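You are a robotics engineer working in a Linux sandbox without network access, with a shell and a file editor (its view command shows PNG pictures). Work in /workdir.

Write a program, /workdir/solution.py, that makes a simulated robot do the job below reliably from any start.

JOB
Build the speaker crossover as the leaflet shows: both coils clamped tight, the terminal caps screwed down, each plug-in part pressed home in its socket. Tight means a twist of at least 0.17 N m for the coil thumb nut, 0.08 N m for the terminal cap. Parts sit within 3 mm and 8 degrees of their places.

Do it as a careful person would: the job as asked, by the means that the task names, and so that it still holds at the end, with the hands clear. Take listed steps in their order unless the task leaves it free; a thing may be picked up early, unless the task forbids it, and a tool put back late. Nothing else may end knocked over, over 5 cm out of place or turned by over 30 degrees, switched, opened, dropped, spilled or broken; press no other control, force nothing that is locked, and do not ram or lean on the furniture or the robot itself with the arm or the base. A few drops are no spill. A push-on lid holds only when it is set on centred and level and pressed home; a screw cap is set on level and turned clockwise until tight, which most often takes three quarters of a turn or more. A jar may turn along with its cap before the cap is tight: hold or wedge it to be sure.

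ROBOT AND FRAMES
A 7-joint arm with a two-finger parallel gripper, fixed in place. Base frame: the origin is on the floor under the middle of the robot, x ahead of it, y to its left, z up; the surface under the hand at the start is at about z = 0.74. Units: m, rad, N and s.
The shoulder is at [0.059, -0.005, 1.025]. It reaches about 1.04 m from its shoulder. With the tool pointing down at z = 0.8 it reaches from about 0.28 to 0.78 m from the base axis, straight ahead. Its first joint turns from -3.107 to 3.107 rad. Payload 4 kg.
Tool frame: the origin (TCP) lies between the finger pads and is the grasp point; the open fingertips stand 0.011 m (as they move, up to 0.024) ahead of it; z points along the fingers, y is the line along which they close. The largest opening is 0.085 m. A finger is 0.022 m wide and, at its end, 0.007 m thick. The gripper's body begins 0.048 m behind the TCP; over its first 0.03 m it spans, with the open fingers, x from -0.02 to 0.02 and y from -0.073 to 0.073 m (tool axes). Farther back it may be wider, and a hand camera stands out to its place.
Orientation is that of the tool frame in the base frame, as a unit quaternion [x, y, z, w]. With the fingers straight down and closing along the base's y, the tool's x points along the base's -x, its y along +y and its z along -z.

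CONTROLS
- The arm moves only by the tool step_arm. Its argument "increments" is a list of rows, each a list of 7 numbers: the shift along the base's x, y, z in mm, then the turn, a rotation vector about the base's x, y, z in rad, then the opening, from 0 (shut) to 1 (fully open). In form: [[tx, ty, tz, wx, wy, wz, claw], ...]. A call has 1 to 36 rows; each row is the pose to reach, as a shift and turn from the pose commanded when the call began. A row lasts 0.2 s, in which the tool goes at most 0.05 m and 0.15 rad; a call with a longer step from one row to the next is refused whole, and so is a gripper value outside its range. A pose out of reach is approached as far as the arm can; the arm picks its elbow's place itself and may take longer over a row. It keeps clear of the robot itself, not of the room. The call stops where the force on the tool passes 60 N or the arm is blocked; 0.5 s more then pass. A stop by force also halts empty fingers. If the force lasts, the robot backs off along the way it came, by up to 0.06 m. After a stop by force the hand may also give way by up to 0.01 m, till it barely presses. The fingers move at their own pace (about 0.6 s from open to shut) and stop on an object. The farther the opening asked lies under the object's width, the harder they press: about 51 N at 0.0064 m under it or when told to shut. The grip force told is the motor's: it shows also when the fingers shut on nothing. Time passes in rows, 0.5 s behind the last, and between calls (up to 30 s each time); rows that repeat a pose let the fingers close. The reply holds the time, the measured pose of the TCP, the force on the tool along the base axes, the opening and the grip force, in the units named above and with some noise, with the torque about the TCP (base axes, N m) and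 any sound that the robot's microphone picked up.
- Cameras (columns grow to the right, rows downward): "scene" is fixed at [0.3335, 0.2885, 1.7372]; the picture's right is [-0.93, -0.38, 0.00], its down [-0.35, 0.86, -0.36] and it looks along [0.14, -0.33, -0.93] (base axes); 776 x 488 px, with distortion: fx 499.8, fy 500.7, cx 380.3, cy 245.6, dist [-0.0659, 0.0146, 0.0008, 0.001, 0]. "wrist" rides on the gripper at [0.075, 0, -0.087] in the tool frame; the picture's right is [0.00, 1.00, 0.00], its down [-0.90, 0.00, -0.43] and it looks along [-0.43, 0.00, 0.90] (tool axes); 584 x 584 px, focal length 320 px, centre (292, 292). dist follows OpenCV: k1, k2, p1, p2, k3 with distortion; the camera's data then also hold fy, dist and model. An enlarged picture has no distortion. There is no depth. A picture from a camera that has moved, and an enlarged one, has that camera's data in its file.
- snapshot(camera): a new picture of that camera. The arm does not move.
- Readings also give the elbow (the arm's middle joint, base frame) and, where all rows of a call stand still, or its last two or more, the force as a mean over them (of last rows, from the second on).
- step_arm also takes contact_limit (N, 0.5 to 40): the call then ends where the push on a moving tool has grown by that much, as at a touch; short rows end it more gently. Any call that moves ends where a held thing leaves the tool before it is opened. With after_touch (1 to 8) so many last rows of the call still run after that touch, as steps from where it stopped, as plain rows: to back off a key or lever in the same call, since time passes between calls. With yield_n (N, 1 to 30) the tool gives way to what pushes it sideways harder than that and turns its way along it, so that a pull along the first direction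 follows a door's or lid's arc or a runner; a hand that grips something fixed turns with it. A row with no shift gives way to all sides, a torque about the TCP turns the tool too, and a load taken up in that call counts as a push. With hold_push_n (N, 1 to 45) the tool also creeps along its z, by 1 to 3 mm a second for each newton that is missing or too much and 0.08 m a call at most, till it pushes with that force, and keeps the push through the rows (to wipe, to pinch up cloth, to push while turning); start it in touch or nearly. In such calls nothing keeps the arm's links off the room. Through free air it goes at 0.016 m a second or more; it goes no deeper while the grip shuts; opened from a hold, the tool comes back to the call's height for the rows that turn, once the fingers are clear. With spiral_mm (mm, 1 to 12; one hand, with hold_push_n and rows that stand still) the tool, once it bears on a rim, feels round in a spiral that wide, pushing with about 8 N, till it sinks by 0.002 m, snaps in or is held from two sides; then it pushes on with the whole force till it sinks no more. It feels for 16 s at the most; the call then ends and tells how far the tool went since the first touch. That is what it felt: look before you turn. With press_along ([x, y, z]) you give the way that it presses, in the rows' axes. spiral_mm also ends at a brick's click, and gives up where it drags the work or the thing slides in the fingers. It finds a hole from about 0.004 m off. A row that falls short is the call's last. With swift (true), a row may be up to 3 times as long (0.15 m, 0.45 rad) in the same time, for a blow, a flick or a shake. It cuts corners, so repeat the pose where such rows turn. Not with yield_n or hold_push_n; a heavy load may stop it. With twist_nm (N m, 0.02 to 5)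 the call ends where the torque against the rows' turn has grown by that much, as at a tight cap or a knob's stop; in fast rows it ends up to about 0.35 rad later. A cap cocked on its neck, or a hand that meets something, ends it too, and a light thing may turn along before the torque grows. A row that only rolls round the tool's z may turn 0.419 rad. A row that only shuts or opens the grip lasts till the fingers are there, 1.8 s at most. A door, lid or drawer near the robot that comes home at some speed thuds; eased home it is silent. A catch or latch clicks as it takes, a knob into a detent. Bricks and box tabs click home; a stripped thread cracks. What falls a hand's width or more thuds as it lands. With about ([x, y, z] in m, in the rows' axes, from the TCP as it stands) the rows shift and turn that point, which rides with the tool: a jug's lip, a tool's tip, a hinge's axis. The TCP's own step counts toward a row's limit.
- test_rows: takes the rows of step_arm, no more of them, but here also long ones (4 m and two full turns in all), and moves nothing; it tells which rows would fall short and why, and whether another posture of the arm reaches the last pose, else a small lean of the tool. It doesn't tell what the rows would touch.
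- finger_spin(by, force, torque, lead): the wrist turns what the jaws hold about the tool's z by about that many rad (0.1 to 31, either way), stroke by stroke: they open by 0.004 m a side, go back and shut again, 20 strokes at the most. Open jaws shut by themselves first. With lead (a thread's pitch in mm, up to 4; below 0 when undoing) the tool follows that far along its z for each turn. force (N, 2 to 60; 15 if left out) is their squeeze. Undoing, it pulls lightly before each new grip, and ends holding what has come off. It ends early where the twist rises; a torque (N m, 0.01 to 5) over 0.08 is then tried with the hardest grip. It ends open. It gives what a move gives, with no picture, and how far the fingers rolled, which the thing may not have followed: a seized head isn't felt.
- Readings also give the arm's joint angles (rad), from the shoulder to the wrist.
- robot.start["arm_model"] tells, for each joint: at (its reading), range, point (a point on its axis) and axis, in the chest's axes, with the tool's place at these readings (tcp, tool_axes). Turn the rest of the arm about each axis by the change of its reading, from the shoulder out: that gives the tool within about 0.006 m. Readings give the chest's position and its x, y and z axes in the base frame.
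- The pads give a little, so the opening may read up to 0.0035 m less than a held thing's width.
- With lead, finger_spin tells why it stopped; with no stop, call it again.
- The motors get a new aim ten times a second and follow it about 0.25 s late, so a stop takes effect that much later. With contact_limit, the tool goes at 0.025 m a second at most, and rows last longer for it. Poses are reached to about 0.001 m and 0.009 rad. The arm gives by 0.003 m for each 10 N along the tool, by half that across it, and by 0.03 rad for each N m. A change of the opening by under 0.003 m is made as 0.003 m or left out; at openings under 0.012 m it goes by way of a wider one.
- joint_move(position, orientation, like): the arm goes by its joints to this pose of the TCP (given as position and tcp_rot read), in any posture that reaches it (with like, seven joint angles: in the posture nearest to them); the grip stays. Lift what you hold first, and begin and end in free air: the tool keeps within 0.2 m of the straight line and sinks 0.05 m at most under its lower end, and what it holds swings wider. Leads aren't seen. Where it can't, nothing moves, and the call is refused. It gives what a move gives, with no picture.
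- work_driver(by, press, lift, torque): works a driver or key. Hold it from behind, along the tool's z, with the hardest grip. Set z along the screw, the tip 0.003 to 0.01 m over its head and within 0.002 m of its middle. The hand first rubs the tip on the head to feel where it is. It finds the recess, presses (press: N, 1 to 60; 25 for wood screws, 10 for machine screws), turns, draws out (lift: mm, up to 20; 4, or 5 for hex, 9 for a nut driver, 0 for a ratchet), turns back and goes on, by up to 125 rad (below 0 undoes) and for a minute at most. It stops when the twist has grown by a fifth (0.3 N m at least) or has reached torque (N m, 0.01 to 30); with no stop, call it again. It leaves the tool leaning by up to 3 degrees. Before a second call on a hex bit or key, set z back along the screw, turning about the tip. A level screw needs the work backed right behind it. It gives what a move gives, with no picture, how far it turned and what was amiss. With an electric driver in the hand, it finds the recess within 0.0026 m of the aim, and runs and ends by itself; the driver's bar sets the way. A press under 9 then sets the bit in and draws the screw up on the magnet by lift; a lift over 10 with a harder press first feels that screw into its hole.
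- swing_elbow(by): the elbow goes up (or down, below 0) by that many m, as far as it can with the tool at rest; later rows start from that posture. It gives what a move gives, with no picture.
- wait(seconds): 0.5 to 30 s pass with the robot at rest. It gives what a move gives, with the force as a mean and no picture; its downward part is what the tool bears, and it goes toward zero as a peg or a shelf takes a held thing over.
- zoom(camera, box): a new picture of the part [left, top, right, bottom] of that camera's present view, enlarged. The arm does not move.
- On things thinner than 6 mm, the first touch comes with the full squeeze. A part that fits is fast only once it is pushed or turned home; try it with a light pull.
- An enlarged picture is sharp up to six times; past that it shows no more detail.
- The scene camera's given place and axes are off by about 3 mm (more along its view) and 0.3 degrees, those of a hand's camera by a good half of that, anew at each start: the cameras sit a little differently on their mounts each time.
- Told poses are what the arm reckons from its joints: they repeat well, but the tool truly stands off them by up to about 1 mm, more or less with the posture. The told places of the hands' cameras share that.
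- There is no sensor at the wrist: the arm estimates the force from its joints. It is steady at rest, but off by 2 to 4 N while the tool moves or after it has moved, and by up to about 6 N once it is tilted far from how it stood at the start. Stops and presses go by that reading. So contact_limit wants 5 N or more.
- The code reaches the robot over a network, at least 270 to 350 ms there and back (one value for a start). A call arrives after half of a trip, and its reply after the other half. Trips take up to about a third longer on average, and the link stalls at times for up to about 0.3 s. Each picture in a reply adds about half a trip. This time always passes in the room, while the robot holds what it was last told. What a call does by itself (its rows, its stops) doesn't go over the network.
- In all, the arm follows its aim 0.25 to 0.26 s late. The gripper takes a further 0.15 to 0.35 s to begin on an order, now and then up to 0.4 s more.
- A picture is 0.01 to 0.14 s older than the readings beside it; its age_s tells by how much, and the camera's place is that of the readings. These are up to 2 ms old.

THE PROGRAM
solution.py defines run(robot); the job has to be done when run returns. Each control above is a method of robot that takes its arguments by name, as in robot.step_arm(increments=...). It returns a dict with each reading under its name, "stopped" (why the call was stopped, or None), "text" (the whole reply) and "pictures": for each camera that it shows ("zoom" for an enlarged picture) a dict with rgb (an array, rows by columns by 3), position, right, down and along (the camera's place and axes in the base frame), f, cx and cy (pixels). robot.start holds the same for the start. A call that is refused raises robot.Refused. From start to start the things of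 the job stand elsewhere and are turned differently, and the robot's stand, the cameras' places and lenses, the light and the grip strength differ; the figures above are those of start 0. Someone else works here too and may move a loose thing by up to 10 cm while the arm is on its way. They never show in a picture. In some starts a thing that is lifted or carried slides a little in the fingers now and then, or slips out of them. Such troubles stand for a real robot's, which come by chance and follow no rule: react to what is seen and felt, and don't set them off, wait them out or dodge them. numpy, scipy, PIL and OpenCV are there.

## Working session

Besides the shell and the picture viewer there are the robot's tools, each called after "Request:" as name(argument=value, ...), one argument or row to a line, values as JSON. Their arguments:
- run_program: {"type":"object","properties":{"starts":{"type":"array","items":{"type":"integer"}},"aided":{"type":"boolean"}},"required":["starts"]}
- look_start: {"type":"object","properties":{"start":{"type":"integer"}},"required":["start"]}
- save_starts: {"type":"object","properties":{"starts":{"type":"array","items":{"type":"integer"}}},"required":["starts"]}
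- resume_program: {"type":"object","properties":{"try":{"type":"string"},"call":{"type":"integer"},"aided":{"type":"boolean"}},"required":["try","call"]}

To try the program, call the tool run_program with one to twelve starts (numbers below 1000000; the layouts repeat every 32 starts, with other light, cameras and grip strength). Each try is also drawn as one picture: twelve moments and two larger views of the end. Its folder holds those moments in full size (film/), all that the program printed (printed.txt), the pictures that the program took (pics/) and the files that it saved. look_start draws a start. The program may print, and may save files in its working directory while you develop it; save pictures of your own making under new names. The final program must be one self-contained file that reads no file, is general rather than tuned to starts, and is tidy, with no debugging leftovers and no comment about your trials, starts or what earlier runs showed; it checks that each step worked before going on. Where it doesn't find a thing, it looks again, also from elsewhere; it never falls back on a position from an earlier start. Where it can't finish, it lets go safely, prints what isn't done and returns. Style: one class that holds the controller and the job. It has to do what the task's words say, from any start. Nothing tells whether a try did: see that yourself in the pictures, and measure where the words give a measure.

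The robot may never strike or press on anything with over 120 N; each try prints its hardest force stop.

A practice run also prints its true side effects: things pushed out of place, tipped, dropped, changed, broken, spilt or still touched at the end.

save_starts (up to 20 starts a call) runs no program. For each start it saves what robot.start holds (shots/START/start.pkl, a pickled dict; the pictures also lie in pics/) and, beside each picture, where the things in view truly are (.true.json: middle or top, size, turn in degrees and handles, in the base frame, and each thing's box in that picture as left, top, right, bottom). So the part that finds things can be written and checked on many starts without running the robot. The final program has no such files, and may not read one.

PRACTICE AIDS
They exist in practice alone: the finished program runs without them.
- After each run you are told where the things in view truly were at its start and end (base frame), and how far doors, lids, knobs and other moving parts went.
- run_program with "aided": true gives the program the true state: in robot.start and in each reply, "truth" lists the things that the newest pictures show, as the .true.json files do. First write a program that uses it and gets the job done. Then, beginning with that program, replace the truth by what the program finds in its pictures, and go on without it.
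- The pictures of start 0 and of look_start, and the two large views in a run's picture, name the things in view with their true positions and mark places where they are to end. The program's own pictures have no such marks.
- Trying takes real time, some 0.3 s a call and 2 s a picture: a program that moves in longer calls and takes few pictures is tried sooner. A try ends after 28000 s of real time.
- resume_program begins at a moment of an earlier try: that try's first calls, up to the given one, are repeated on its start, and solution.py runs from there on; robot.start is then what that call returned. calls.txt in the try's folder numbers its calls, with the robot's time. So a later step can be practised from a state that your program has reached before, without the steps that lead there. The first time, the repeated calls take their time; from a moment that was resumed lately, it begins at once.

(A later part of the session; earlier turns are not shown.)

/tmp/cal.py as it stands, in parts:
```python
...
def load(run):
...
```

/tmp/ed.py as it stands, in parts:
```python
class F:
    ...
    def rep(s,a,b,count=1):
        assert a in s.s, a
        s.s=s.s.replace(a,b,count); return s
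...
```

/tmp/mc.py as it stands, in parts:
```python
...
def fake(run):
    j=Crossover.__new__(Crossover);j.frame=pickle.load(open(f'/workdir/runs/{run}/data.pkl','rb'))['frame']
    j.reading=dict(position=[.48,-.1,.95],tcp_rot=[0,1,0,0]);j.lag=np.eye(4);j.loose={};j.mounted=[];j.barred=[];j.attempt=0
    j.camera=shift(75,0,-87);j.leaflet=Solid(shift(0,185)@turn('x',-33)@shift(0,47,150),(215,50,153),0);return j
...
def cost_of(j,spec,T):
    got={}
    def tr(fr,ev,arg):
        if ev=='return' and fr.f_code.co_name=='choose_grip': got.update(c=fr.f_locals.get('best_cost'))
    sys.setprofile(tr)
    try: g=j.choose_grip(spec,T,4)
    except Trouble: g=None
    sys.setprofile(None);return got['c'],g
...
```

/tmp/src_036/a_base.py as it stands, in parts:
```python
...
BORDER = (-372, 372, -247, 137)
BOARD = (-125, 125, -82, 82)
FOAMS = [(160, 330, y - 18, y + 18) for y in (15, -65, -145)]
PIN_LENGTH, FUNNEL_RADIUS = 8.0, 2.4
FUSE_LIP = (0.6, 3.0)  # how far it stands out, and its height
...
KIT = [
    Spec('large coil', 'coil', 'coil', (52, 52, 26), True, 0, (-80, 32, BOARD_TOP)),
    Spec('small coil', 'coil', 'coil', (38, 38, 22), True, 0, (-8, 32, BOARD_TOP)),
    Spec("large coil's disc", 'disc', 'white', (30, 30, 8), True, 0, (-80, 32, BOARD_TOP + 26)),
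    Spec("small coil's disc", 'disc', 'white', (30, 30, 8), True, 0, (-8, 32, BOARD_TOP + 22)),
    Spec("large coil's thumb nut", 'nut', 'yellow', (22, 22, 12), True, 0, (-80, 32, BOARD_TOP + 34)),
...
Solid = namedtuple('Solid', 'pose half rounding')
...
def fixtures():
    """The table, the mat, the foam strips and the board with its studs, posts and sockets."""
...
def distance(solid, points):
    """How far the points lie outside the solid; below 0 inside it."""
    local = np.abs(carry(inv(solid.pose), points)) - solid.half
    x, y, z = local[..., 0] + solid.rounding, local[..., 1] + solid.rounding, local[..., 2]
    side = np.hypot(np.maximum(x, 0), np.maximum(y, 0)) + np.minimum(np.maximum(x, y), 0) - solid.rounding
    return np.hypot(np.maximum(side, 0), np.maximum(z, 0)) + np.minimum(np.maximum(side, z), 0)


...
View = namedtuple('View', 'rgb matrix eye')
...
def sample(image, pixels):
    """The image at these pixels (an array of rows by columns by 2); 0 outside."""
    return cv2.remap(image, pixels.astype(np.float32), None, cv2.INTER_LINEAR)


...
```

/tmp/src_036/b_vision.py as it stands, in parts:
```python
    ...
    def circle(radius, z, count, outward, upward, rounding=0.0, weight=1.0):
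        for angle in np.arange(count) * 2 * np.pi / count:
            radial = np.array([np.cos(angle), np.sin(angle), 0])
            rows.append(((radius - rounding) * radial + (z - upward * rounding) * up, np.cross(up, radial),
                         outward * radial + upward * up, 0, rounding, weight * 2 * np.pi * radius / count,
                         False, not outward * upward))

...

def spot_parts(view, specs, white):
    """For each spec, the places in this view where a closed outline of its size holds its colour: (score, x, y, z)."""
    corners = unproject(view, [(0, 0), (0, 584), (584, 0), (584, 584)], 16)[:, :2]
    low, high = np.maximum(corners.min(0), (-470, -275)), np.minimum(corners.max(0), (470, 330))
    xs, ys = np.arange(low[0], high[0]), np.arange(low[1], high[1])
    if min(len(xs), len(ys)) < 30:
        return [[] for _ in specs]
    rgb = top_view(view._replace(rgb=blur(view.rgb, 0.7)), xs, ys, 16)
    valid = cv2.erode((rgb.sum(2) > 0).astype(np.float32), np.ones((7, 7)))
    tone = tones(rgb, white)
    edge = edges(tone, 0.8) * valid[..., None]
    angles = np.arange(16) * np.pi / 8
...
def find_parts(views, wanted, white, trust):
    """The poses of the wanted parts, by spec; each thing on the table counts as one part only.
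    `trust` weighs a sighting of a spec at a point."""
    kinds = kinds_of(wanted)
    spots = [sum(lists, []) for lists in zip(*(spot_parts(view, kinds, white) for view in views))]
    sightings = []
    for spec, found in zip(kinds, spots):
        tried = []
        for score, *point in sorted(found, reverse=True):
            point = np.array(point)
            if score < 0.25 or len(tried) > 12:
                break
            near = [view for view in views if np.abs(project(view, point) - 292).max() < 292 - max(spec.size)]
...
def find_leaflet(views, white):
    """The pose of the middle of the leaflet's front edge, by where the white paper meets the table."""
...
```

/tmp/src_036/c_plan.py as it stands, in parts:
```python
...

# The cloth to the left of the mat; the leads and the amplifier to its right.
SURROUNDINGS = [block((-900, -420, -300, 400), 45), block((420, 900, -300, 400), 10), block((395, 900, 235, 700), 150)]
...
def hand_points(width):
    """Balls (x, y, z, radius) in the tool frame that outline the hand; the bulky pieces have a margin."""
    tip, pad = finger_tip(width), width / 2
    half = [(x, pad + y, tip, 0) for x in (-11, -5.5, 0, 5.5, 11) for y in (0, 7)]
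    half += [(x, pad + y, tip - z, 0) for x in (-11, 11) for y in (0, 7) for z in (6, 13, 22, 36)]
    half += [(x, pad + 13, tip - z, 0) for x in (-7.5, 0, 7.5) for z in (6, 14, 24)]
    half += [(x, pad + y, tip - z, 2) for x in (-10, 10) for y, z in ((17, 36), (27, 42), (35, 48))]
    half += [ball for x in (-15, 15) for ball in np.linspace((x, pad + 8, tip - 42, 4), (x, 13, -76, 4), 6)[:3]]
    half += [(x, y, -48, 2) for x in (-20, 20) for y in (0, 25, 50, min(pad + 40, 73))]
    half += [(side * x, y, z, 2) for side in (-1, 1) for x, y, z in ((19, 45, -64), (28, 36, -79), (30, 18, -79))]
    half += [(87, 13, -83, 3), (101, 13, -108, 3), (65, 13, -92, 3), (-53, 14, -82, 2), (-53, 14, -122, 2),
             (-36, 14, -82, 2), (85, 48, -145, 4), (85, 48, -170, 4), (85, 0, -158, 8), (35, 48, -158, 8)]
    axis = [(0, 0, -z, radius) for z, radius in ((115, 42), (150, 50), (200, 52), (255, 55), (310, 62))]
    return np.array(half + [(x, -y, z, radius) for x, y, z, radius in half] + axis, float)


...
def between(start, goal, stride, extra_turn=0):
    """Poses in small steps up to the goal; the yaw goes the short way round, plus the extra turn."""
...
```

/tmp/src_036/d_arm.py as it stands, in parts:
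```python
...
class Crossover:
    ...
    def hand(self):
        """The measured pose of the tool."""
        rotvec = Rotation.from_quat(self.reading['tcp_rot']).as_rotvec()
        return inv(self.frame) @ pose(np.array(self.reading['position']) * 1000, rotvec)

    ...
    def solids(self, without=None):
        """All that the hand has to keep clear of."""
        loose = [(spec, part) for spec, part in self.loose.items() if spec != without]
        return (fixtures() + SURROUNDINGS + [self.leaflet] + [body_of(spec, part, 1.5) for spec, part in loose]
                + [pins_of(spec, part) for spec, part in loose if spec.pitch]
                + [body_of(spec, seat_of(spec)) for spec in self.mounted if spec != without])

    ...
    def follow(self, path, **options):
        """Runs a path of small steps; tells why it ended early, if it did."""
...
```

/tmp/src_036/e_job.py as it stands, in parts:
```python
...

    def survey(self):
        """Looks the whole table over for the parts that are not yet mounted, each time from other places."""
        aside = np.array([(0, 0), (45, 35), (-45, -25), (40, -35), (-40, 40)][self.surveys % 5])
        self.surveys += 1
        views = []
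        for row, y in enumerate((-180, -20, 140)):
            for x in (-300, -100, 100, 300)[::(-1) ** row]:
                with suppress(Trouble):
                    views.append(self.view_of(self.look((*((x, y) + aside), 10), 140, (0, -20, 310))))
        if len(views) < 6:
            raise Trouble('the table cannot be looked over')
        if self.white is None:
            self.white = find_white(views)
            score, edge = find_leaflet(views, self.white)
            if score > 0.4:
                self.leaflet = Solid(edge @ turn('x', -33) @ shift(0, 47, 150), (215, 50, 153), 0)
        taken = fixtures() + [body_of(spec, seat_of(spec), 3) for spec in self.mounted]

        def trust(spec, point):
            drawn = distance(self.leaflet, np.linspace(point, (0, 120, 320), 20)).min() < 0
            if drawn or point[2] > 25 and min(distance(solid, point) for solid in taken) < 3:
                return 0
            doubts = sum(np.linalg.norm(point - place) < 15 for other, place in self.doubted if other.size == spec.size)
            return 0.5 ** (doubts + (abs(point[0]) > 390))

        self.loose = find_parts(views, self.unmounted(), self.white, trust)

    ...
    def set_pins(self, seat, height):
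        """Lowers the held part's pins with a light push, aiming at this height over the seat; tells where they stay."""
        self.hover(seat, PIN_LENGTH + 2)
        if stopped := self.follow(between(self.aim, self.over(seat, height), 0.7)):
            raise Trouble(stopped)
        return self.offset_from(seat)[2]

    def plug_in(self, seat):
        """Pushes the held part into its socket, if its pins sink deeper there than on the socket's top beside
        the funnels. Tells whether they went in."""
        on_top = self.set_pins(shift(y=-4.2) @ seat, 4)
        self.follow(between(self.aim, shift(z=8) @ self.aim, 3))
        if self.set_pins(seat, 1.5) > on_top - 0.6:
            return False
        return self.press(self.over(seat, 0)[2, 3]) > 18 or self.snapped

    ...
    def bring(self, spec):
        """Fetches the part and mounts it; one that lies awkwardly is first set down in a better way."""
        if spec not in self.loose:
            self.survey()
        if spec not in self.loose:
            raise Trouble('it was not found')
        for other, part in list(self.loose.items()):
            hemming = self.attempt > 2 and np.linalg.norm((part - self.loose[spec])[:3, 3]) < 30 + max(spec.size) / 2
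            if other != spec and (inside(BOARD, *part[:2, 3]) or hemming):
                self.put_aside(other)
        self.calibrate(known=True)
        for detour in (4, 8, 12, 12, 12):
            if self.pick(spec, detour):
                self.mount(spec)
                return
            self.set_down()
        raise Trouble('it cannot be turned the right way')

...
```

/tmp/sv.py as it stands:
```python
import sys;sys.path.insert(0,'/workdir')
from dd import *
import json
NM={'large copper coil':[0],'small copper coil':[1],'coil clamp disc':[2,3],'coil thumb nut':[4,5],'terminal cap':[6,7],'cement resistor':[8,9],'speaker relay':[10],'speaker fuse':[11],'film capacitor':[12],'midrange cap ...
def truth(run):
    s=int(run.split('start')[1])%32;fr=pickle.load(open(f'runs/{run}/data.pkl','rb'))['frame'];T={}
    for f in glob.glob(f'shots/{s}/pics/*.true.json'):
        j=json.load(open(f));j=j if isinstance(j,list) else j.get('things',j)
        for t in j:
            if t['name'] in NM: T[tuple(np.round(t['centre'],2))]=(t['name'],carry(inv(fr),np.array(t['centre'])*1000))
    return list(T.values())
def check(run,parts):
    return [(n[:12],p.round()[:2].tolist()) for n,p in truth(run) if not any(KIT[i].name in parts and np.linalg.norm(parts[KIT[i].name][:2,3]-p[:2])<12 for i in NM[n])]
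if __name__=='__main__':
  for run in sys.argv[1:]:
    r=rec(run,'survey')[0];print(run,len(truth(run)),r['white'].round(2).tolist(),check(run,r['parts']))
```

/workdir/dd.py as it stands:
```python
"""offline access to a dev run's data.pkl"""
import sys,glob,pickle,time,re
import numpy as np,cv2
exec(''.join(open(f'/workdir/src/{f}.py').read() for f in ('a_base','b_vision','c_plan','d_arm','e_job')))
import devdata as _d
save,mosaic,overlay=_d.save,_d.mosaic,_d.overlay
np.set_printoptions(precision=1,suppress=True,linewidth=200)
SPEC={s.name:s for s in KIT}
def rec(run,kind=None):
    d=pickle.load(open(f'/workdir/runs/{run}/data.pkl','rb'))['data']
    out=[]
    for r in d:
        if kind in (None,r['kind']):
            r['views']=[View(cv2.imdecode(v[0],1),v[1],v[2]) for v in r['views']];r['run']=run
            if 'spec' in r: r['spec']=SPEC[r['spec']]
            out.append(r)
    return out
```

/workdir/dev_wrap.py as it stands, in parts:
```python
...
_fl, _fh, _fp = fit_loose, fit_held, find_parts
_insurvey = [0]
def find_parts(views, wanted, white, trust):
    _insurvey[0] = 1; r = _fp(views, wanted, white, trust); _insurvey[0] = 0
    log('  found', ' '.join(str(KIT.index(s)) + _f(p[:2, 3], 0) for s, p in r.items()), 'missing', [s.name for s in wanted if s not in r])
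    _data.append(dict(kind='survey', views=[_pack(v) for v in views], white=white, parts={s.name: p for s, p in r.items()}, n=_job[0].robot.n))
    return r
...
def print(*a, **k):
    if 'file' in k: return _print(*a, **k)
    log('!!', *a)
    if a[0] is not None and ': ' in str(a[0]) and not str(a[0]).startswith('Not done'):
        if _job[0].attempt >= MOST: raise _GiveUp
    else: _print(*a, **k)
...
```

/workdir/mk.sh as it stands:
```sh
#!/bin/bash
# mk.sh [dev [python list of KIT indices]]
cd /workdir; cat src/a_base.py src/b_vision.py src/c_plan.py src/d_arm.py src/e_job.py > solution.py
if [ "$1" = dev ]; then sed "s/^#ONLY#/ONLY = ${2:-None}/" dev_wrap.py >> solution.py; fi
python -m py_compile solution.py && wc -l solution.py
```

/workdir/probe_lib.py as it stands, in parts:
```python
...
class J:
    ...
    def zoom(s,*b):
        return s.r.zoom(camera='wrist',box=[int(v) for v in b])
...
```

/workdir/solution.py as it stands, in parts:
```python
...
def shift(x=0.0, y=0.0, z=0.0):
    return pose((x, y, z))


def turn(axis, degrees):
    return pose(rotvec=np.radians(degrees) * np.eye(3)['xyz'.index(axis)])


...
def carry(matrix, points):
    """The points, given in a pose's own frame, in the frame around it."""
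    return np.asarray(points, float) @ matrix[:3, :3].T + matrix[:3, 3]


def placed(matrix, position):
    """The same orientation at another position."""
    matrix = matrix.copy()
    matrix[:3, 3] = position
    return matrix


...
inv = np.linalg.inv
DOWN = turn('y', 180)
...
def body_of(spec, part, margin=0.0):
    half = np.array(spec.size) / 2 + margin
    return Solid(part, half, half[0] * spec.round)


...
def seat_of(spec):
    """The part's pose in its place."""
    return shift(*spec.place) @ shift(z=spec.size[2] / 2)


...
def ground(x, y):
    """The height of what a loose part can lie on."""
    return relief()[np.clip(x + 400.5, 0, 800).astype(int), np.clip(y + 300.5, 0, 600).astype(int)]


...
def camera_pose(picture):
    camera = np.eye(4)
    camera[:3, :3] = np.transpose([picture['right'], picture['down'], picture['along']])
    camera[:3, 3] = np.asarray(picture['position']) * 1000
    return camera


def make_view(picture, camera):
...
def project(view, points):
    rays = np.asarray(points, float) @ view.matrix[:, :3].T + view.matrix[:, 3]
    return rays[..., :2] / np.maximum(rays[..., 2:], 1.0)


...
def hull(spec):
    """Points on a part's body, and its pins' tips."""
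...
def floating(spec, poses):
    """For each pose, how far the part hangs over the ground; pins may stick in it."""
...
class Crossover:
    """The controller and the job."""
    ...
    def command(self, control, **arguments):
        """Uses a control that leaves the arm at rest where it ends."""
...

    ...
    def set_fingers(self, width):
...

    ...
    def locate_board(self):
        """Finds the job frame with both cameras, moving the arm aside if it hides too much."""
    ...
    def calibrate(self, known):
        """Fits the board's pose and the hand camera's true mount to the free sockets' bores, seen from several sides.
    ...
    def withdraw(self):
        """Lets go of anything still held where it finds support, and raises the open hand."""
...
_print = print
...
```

View /workdir/pics/a.png

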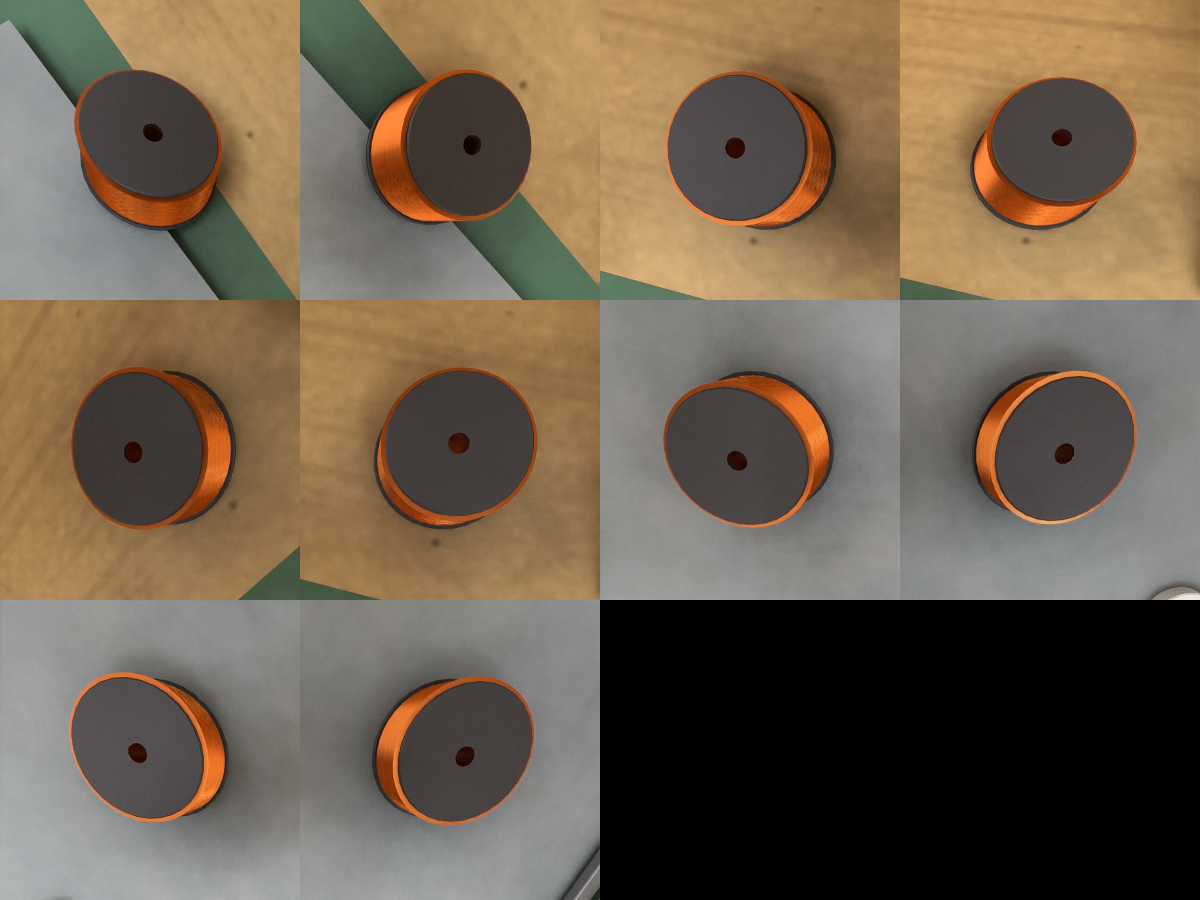

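```bash
cd /workdir && ls runs | head -20; python - <<'E'
import glob,json
for f in sorted(glob.glob('runs/00*/pics/*zoom.json')+glob.glob('runs/01[0-3]*/pics/*zoom.json')):
    p=json.load(open(f))
    if p['position'][2]>1.5: print(f,p['f'])
E
for r in runs/002* runs/003*; do echo $r; head -c 900 $r/printed.txt; done
```

```text
002_start0
003_start0
004_start0
005_start0
006_start0
007_start0
008_start0
010_start0
011_start0
012_start0
013_start0
014_start0
015_start0
015_start11
015_start13
015_start3
015_start8
015_start9
016_start15
016_start18
runs/002_start0
{'stopped': None, 'text': 'time: 0.0\nposition: [0.4824, -0.2503, 1.0074]\ntcp_rot: [0.0, 1.0, 0.0, 0.0]\nwrist_force: [0.0, 0.0, 0.0]\nwrist_torque: [0.0, 0.0, 0.0]\nwidth: 0.0852\ngripper_force: 0.0\njoint angles: [-0.154, 0.503, 0.627, 1.396, -0.295, 1.335, -2.353]\nelbow: [0.263, -0.038, 1.3921]\nchest position: [0.0002, -0.0001, 1.0248]\nchest axes: [[1.0, -0.0002, 0.0], [0.0002, 1.0, 0.0], [0.0, 0.0, 1.0]]', 'time': 0.0, 'position': [0.4824, -0.2503, 1.0074], 'tcp_rot': [0.0, 1.0, 0.0, 0.0], 'wrist_force': [0.0, 0.0, 0.0], 'wrist_torque': [0.0, 0.0, 0.0], 'width': 0.0852, 'gripper_force': 0.0, 'joint angles': [-0.154, 0.503, 0.627, 1.396, -0.295, 1.335, -2.353], 'elbow': [0.263, -0.038, 1.3921], 'chest position': [0.0002, -0.0001, 1.0248], 'chest axes': [[1.0, -0.0002, 0.0], [0.0002, 1.0, 0.0], [0.0, 0.0, 1.0]], 'truth': [{'name': 'large copper coil', 'centre': [0.635, 0.247, 0.762runs/003_start0
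8 rows 1.4351232051849365 time: 2.6
position: [0.6201, 0.0008, 0.9799]
tcp_rot: [0.068, 0.982, -0.013, 0.174]
wrist_force: [0.2, 1.1, 1.0]
wrist_torque: [0.03, 0.04, -0.23]
width: 0.0852
gripper_force: 0.1
joint angles: [0.508, 0.48, 0.714, 1.621, -0.401, 0.819, -2.96]
elbow: [0.236, 0.09, 1.3958]
joints allow a turn about the tool's z of: [0.524, -6.283]
chest position: [0.0002, -0.0001, 1.0248]
chest axes: [[1.0, 0.0001, 0.0], [-0.0001, 1.0, 0.0], [0.0, 0.0, 1.0]] []
3 rows 1.0801217555999756 time: 4.9
position: [0.6002, -0.0001, 0.9005]
tcp_rot: [0.066, 0.951, -0.023, 0.3]
wrist_force: [-1.7, -1.3, -0.8]
wrist_torque: [0.31, -0.28, -0.21]
width: 0.0852
gripper_force: 0.0
joint angles: [0.36, 0.449, 0.391, 2.077, -0.881, 0.065, -2.473]
elbow: [0.235, 0.06, 1.403]
joints allow a turn about the tool's z of: [1.047, -6.283]
chest position: [0.0002, -0.0001, 1.0248]
chest axes: [[1.0, 0.0,
```

```bash
cd /workdir && ./mk.sh && cat >> solution.py <<'E'

import pickle
def run(robot):
    j = Crossover(robot); j.locate_board(); out = []
    sc = robot.start['pictures']['scene']; cam = inv(j.frame) @ camera_pose(sc)
    for name, T in (('face', shift(-100, 0, 300) @ turn('z', 180) @ turn('y', 70) @ DOWN), ('side', shift(-100, 0, 300) @ turn('z', 180) @ turn('y', 70) @ DOWN @ turn('z', 90))):
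        for k in range(8):
            try:
                G = placed(turn('z', 45 * k + 90) @ T, T[:3, 3]); B = j.frame @ G
                j.command(robot.joint_move, position=(B[:3, 3] / 1000).tolist(), orientation=Rotation.from_matrix(B[:3, :3]).as_quat().tolist()); break
            except robot.Refused as e: print(k, str(e)[:80])
        for w in (0, 32, 60, 85) if name == 'face' else (32,):
            j.set_fingers(w); robot.wait(seconds=1)
            c = project(make_view(sc, cam), carry(j.hand, (0, 0, -60)))
            p = robot.zoom(camera='scene', box=[int(c[0] - 90), int(c[1] - 90), int(c[0] + 90), int(c[1] + 90)])['pictures']['zoom']
            out.append((w, j.hand, tuple(make_view(p, inv(j.frame) @ camera_pose(p)))))
    pickle.dump(out, open('hand.pkl', 'wb'))
E
```

```text
1665 solution.py
```

Request:
run_program(
  starts=[0],
  aided=true,
)

```text
start 0: the program ran to its end; ended at 35 s after 17 calls; force stops 0; side effects: none; picture: runs/037_start0/film.png
truly, at the start (base frame, m): large copper coil middle [0.635, 0.247, 0.762], turned 157.0 degrees; coil clamp disc middle [0.572, 0.323, 0.753], turned 9.0 degrees; small copper coil middle [0.701, 0.129, 0.757], turned 11.0 degrees; coil clamp disc middle [0.365, 0.123, 0.753], turned -20.0 degrees; coil thumb nut middle [0.422, 0.158, 0.755], turned 3.0 degrees; coil thumb nut middle [0.432, 0.276, 0.755], turned 4.0 degrees; terminal cap middle [0.395, -0.113, 0.758], turned -135.0 degrees; terminal cap middle [0.543, 0.217, 0.758], turned 73.0 degrees; bass capacitor middle [0.703, -0.096, 0.753], turned -16.0 degrees; midrange capacitor middle [0.66, -0.217, 0.749], turned 9.0 degrees; film capacitor middle [0.604, -0.188, 0.756], turned -99.0 degrees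; cement resistor middle [0.389, -0.367, 0.745], turned -118.0 degrees; cement resistor middle [0.316, -0.161, 0.754], turned 3.0 degrees; speaker relay middle [0.338, -0.28, 0.758], turned -121.0 degrees; speaker fuse middle [0.483, -0.324, 0.754], turned 65.0 degrees; grey job board middle [0.5, 0.0, 0.749], turned -98.0 degrees
truly, at the end (base frame, m): large copper coil middle [0.635, 0.247, 0.762], turned 157.0 degrees; coil clamp disc middle [0.572, 0.323, 0.753], turned 9.0 degrees; small copper coil middle [0.701, 0.129, 0.757], turned 11.0 degrees; coil clamp disc middle [0.365, 0.123, 0.753], turned -20.0 degrees; coil thumb nut middle [0.422, 0.158, 0.755], turned 3.0 degrees; coil thumb nut middle [0.432, 0.276, 0.755], turned 4.0 degrees; terminal cap middle [0.395, -0.113, 0.758], turned -135.0 degrees; terminal cap middle [0.543, 0.217, 0.758], turned 73.0 degrees; bass capacitor middle [0.703, -0.096, 0.753], turned -16.0 degrees; midrange capacitor middle [0.66, -0.217, 0.749], turned 9.0 degrees; film capacitor middle [0.604, -0.188, 0.756], turned -99.0 degrees; cement resistor middle [0.389, -0.367, 0.745], turned -118.0 degrees; cement resistor middle [0.316, -0.161, 0.754], turned 3.0 degrees; speaker relay middle [0.338, -0.28, 0.758], turned -121.0 degrees; speaker fuse middle [0.483, -0.324, 0.754], turned 65.0 degrees; crossover board middle [0.555, -0.008, 0.777], turned -98.0 degrees
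```

```bash
cd /workdir && ./mk.sh && cat > /tmp/hm.py <<'E'
import sys; sys.path.insert(0,"/workdir")
from dd import *
ims=[]
for i,(w,H,v) in enumerate(pickle.load(open('runs/037_start0/hand.pkl','rb'))):
    v=View(*v); s=2.4
    a,z=np.meshgrid(np.arange(-100,110,1/s),np.arange(-190,40,1/s))
    P=np.stack([0*a,a,z] if i<4 else [a,0*a,z],-1)
    im=sample(v.rgb,project(v,carry(H,P))); im=(255*(im/255.)**.6).astype(np.uint8)
    e=carry(inv(H),v.eye); print(w,e)
    k=0 if i<4 else 1
    for b in hand_points(w):
        p=e+(b[:3]-e)*(e[k]/(e[k]-b[k]))
        cv2.circle(im,(int((p[1-k]+100)*s),int((p[2]+190)*s)),max(int(b[3]*s),1),(255,0,0),1)
    ims.append(im)
ims.append(ims[0]*0)
cv2.imwrite('pics/a.png',np.vstack([np.hstack(ims[:3]),np.hstack(ims[3:])])[...,::-1])
E
OMP_NUM_THREADS=1 python /tmp/hm.py
```

```text
1665 solution.py
0 [ 567.9 -166.4 -477.5]
32 [ 567.9 -166.4 -477.5]
60 [ 567.9 -166.4 -477.5]
85 [ 567.9 -166.4 -477.5]
32 [-162.7 -567.3 -479.4]
```

View /workdir/pics/a.png

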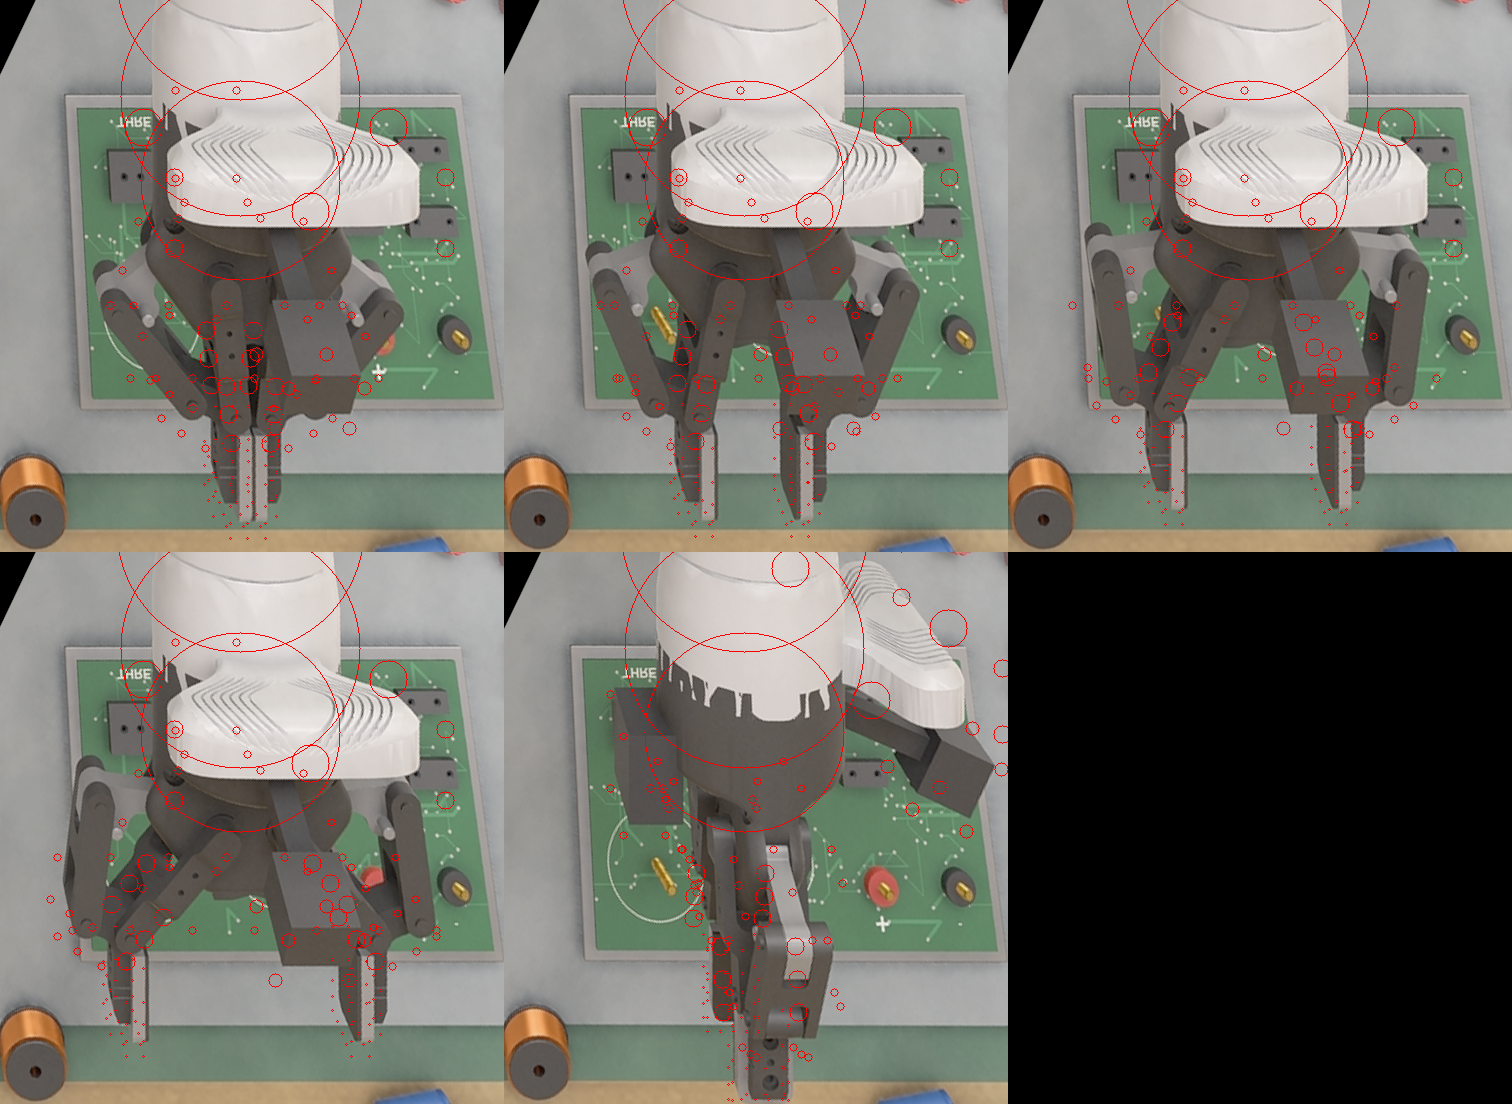

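```bash
cd /workdir && cat /tmp/mc.py /tmp/reg.py /tmp/sv3.py
```

```text
import sys;sys.path.insert(0,'/workdir')
from dd import *
import inspect,textwrap
def fake(run):
    j=Crossover.__new__(Crossover);j.frame=pickle.load(open(f'/workdir/runs/{run}/data.pkl','rb'))['frame']
    j.reading=dict(position=[.48,-.1,.95],tcp_rot=[0,1,0,0]);j.lag=np.eye(4);j.loose={};j.mounted=[];j.barred=[];j.attempt=0
    j.camera=shift(75,0,-87);j.leaflet=Solid(shift(0,185)@turn('x',-33)@shift(0,47,150),(215,50,153),0);return j
def lying(spec,x,y,yaw):
    T=shift(x,y,9+spec.size[1]/2)@turn('z',yaw)@turn('x',90);return laid_flat(spec,T)
def cost_of(j,spec,T):
    got={}
    def tr(fr,ev,arg):
        if ev=='return' and fr.f_code.co_name=='choose_grip': got.update(c=fr.f_locals.get('best_cost'))
    sys.setprofile(tr)
    try: g=j.choose_grip(spec,T,4)
    except Trouble: g=None
    sys.setprofile(None);return got['c'],g
if __name__=='__main__':
    j=fake('034_start77');rng=np.random.default_rng(int(sys.argv[1]))
    if sys.argv[1]=='0':
      for run,n in (('034_start77','relay'),('034_start78','film capacitor')):
        r=[r for r in rec(run,'loose') if r['spec'].name==n][0];c,g=cost_of(j,r['spec'],r['T']);print(n,round(c,1),g[1:],(inv(r['T'])@g[0])[:3,1],round(lean_of(g[0])))
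    for spec in [KIT[i] for i in eval(sys.argv[2])]:
        C=[]
        while len(C)<40:
            a=(round(rng.uniform(130,335)),round(rng.uniform(-190,60)),round(rng.uniform(0,360)));T=lying(spec,*a)
            if T is None or T[2,3]>23 or floating(spec,T[None])[0]<-.5: continue
            C.append((round(float(cost_of(j,spec,T)[0]),1),a))
        C.sort();print(spec.name,[c for c,a in C[::5]],C[-5:],flush=True)
import sys;sys.path.insert(0,'/tmp')
from mc import *
out=[];j=fake('034_start77')
for r in rec('034_start77','loose')[::2]:
    T=fit_loose(r['spec'],r['middle'],r['views'],r['white']);out+=[T,judge(r['spec'],T,r['views'],r['white'])]
    g=j.choose_grip(r['spec'],T,4);out+=[g[0],np.array(g[1:],float)]
for spec,a in ((KIT[8],(268,-110,256)),(KIT[13],(229,-21,285))):
    g=j.choose_grip(spec,lying(spec,*a),4);out+=[g[0],np.array(g[1:],float)]
r=rec('034_start77','survey')[0];out+=[find_leaflet(r['views'],r['white'])[1]]+list(find_parts(r['views'],KIT,r['white'],lambda s,q:q[1]<215).values())
out+=[np.array(x) for v in r['views'][5:7] for x in find_bores(v,np.vstack([bores_of(s) for s in KIT if s.pitch]),12)]
st=pickle.load(open('shots/3/start.pkl','rb'));out+=[find_mat([make_view(p,camera_pose(p)) for p in st['pictures'].values()])[1]]
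j.reading['joint angles']=st['joint angles'];out+=[np.array(p) for p in j.routes(tool_pose((100,-100,60),40,(.3,.2,0)),105)]
out=np.concatenate([np.ravel(o) for o in out]);np.save(sys.argv[1],out);print(len(out),out.sum())
import sys;sys.path.insert(0,'/tmp')
from sv import *
for run in sys.argv[1:]:
    run=run[5:]
    try: r=rec(run,'survey')[0]
    except Exception as e: print(run,'none');continue
    sc,edge=find_leaflet(r['views'],r['white']);leaf=Solid(edge @ turn('x', -33) @ shift(0, 47, 150), (215, 50, 153), 0)
    dr=lambda q:distance(leaf,np.linspace(q,(0,120,320),20)).min()
    t=time.time();p=find_parts(r['views'],KIT,r['white'],lambda s,q:0 if q[2]>25 and min(distance(x,q) for x in fixtures())<3 or dr(q)<0 else 0.5**(abs(q[0])>390))
    print(run,len(p),'leaf',round(float(sc),2),edge[:2,3],round(bearing(edge[:3,0])),round(min(dr(q) for n,q in truth(run))),round(dr(np.array((-238,284,11.)))),check(run,{s.name:v for s,v in p.items()}),flush=True)
```

```bash
cd /workdir && OMP_NUM_THREADS=1 python - <<'E' > /tmp/before.txt &
import sys;sys.path.insert(0,'/tmp')
open('/tmp/gr.py','w').write('''import sys;sys.path.insert(0,'/tmp')
from mc import *
for run in sorted(glob.glob('runs/036_*')):
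    run=run[5:];j=fake(run);first=True
    for r in rec(run):
        if r['kind']=='survey':
            j.loose={SPEC[n]:p for n,p in r['parts'].items()}
            if first: j.leaflet=Solid(find_leaflet(r['views'],r['white'])[1]@turn('x',-33)@shift(0,47,150),(215,50,153),0);first=False
        if r['kind']=='loose':
            sp=r['spec'];j.mounted=KIT[:KIT.index(sp)];j.loose={s:p for s,p in j.loose.items() if s not in j.mounted};j.loose[sp]=r['T']
            c,g=cost_of(j,sp,r['T']);print(run[9:],r['n'],sp.name[-14:].replace(' ','_'),f'{c:.1f}',g and g.direct,flush=True)
''')
exec(open('/tmp/gr.py').read())
E
sleep 8; cd /workdir && cat > /tmp/e2.py <<'E'
import sys; sys.path.insert(0,'/tmp')
from ed import F
with F('src/a_base.py') as f:
    f.rep('''BOARD = (-125, 125, -82, 82)
''','''BOARD = (-125, 125, -82, 82)
SEARCH_AREAS = [(-470, 470, -275, 330), (-670, 670, -275, 460)]  # round the mat, and farther afield
''')
with F('src/b_vision.py') as f:
    f.rep('def spot_parts(view, specs, white):','def spot_parts(view, specs, white, area):')
    f.rep('np.maximum(corners.min(0), (-470, -275)), np.minimum(corners.max(0), (470, 330))','np.maximum(corners.min(0), area[::2]), np.minimum(corners.max(0), area[1::2])')
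    f.rep('''def find_parts(views, wanted, white, trust):
    """The poses of the wanted parts, by spec;''','''def find_parts(views, wanted, white, area, trust):
    """The poses of the wanted parts in the area, by spec;''')
    f.rep('spot_parts(view, kinds, white)','spot_parts(view, kinds, white, area)')
with F('src/c_plan.py') as f:
    f.rep('''    half += [(x, y, -48, 2) for x''','''    knuckle = (58 + min(width, 50) / 7, -72 - width / 6)
    half += [(x, y, z, 5) for x in (-9, 9) for y, z in np.linspace((pad + 25, tip - 48), knuckle, 6)]
    half += [(x, y, -48, 2) for x''')
    f.rep('''    half += [(87, 13, -83, 3), (101, 13, -108, 3), (65, 13, -92, 3), (-53, 14, -82, 2), (-53, 14, -122, 2),
             (-36, 14, -82, 2), (85, 48, -145, 4), (85, 48, -170, 4), (85, 0, -158, 8), (35, 48, -158, 8)]
''','''    half += [(-53, y, z, 2) for y in (5, 14) for z in (-82, -95, -109, -122)]
    half += [(-36, 14, -82, 2), (87, 13, -83, 3), (101, 13, -108, 3), (65, 13, -92, 3),
             (85, 48, -145, 4), (85, 48, -170, 4), (85, 0, -158, 8), (35, 48, -158, 8)]
''')
    f.rep('# The cloth to the left of the mat; the leads and the amplifier to its right.','# Rough bounds of the cloth to the left of the mat, and of the leads and the amplifier to its right.')
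with F('src/d_arm.py') as f:
    f.rep('''        """All that the hand has to keep clear of."""
''','''        """All that the hand has to keep clear of, but for one part and the rough bounds in which it has come to lie."""
        bounds = [solid for solid in SURROUNDINGS
                  if without not in self.loose or distance(solid, self.loose[without][:3, 3]) > 20]
''')
    f.rep('fixtures() + SURROUNDINGS + [self.leaflet]','fixtures() + bounds + [self.leaflet]')
with F('src/e_job.py') as f:
    f.rep('''    def survey(self):
        """Looks the whole table over for''','''    def survey(self, area):
        """Looks the area over for''')
    f.rep('''        views = []
        for row, y in enumerate((-180, -20, 140)):
            for x in (-300, -100, 100, 300)[::(-1) ** row]:
''','''        views, (left, right, front, back) = [], area
        for row, y in enumerate(range(front + 95, back - 140, 160)):
            for x in range(left + 170, right - 140, 200)[::(-1) ** row]:
''')
    f.rep('self.white, trust)','self.white, area, trust)')
    f.rep('''        if spec not in self.loose:
            self.survey()
''','''        for area in SEARCH_AREAS:
            if spec not in self.loose:
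                self.survey(area)
''')
    f.rep('''        on_top = self.set_pins(shift(y=-4.2) @ seat, 4)
        self.follow(between(self.aim, shift(z=8) @ self.aim, 3))
''','''        for _ in range(2):
            on_top = self.set_pins(shift(y=-4.2) @ seat, 4)
            self.follow(between(self.aim, shift(z=8) @ self.aim, 3))
            if on_top > 5:
                break
            seat = shift(y=1.5) @ seat  # they passed the socket's front edge, so they stand nearer than reckoned
''')
with F('dev_wrap.py') as f:
    f.rep('def find_parts(views, wanted, white, trust):','def find_parts(views, wanted, white, area, trust):')
    f.rep('_fp(views, wanted, white, trust)','_fp(views, wanted, white, area, trust)')
E
python /tmp/e2.py && awk 'length>120' src/*.py; grep -h -A1 "socket\|held F\|cross" runs/03[456]_*/log.txt | grep pins | awk '{split($3,a,":"); printf "%d\n", a[1]*2}' | sort -n | uniq -c | awk '{printf "%.1f:%d ", $2/2, $1}'; echo; OMP_NUM_THREADS=1 timeout 550 python /tmp/gr.py > /tmp/after.txt; wait; wc -l /tmp/before.txt /tmp/after.txt; paste /tmp/before.txt /tmp/after.txt | awk '($9-$4)>0.15 || $5!=$10'
```

```text
3.0:1 3.5:1 6.0:5 6.5:8 7.0:26 7.5:73 8.0:91 8.5:16 9.5:1 
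  229 /tmp/before.txt
  229 /tmp/after.txt
  458 total
107 341 il's_thumb_nut 50.0 None	107 341 il's_thumb_nut 1.0 True
107 351 il's_thumb_nut 50.0 None	107 351 il's_thumb_nut 1.1 True
107 361 il's_thumb_nut 50.0 None	107 361 il's_thumb_nut 1.1 True
107 371 il's_thumb_nut 50.0 None	107 371 il's_thumb_nut 1.2 True
107 381 il's_thumb_nut 50.0 None	107 381 il's_thumb_nut 1.0 True
107 391 il's_thumb_nut 50.0 None	107 391 il's_thumb_nut 1.2 True
108 403 relay 4.0 True	108 403 relay 4.2 True
115 551 ange_capacitor 5.2 True	115 551 ange_capacitor 5.6 True
115 565 ange_capacitor 5.3 True	115 565 ange_capacitor 5.6 True
```

```bash
cd /workdir && cat > /tmp/mc2.py <<'E'
import sys;sys.path.insert(0,'/tmp')
from mc import *
rng=np.random.default_rng(1);bad=0;n=0
jobs=[]
for run in sorted(glob.glob('runs/036_*')):
    j=fake(run[5:]);r=rec(run[5:],'survey')[0];e=find_leaflet(r['views'],r['white'])[1]
    j.leaflet=Solid(e@turn('x',-33)@shift(0,47,150),(215,50,153),0);jobs.append((run[9:],j,e))
while n<400:
    name,j,e=jobs[rng.integers(10)];i=rng.integers(15);sp=KIT[i];j.mounted=KIT[:i]
    x,y=rng.uniform(-440,440),rng.uniform(-245,230)
    T=shift(x,y,-50)@turn('z',rng.uniform(0,360))@turn('x',90 if sp.pitch or sp.kind=='cap' and rng.random()<.5 else 180*(rng.random()<.25 and sp.kind!='disc'))
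    T[2,3]-=floating(sp,T[None])[0]
    P=carry(T,np.vstack(hull(sp)))
    if abs(P[:,2].min()-ground(np.array(x),np.array(y)))>1.5 or min(distance(s,P).min() for s in [j.leaflet]+[body_of(s,seat_of(s)) for s in j.mounted])<0: continue
    j.loose={sp:T};c,g=cost_of(j,sp,T);n+=1
    if g is None: print(name,sp.name,T[:3,3],T[:3,2],'leaf',round(distance(j.leaflet,P).min()),'r',round(np.linalg.norm((T[:3,3]-j.shoulder)[:2])),flush=True)
print('done',n)
E
(OMP_NUM_THREADS=1 python /tmp/mc2.py > /tmp/mc2.txt 2>&1 &) ; ./mk.sh dev && cat >> solution.py <<'E'
def _build(self):
    self.locate_board(); self.calibrate(known=False)
    self.survey(SEARCH_AREAS[0]); near = dict(self.loose)
    for _ in range(2):
        self.survey(SEARCH_AREAS[1])
        _print(self.reading['time'], len(_data[-1]['views']), len(near), len(self.loose), [s.name for s in self.loose if min(np.linalg.norm((self.loose[s] - near[o])[:3, 3]) for o in near if o.size == s.size and o.colour == s.colour) > 6])
    self.withdraw()
Crossover.build = _build
E
```

```text
1783 solution.py
```

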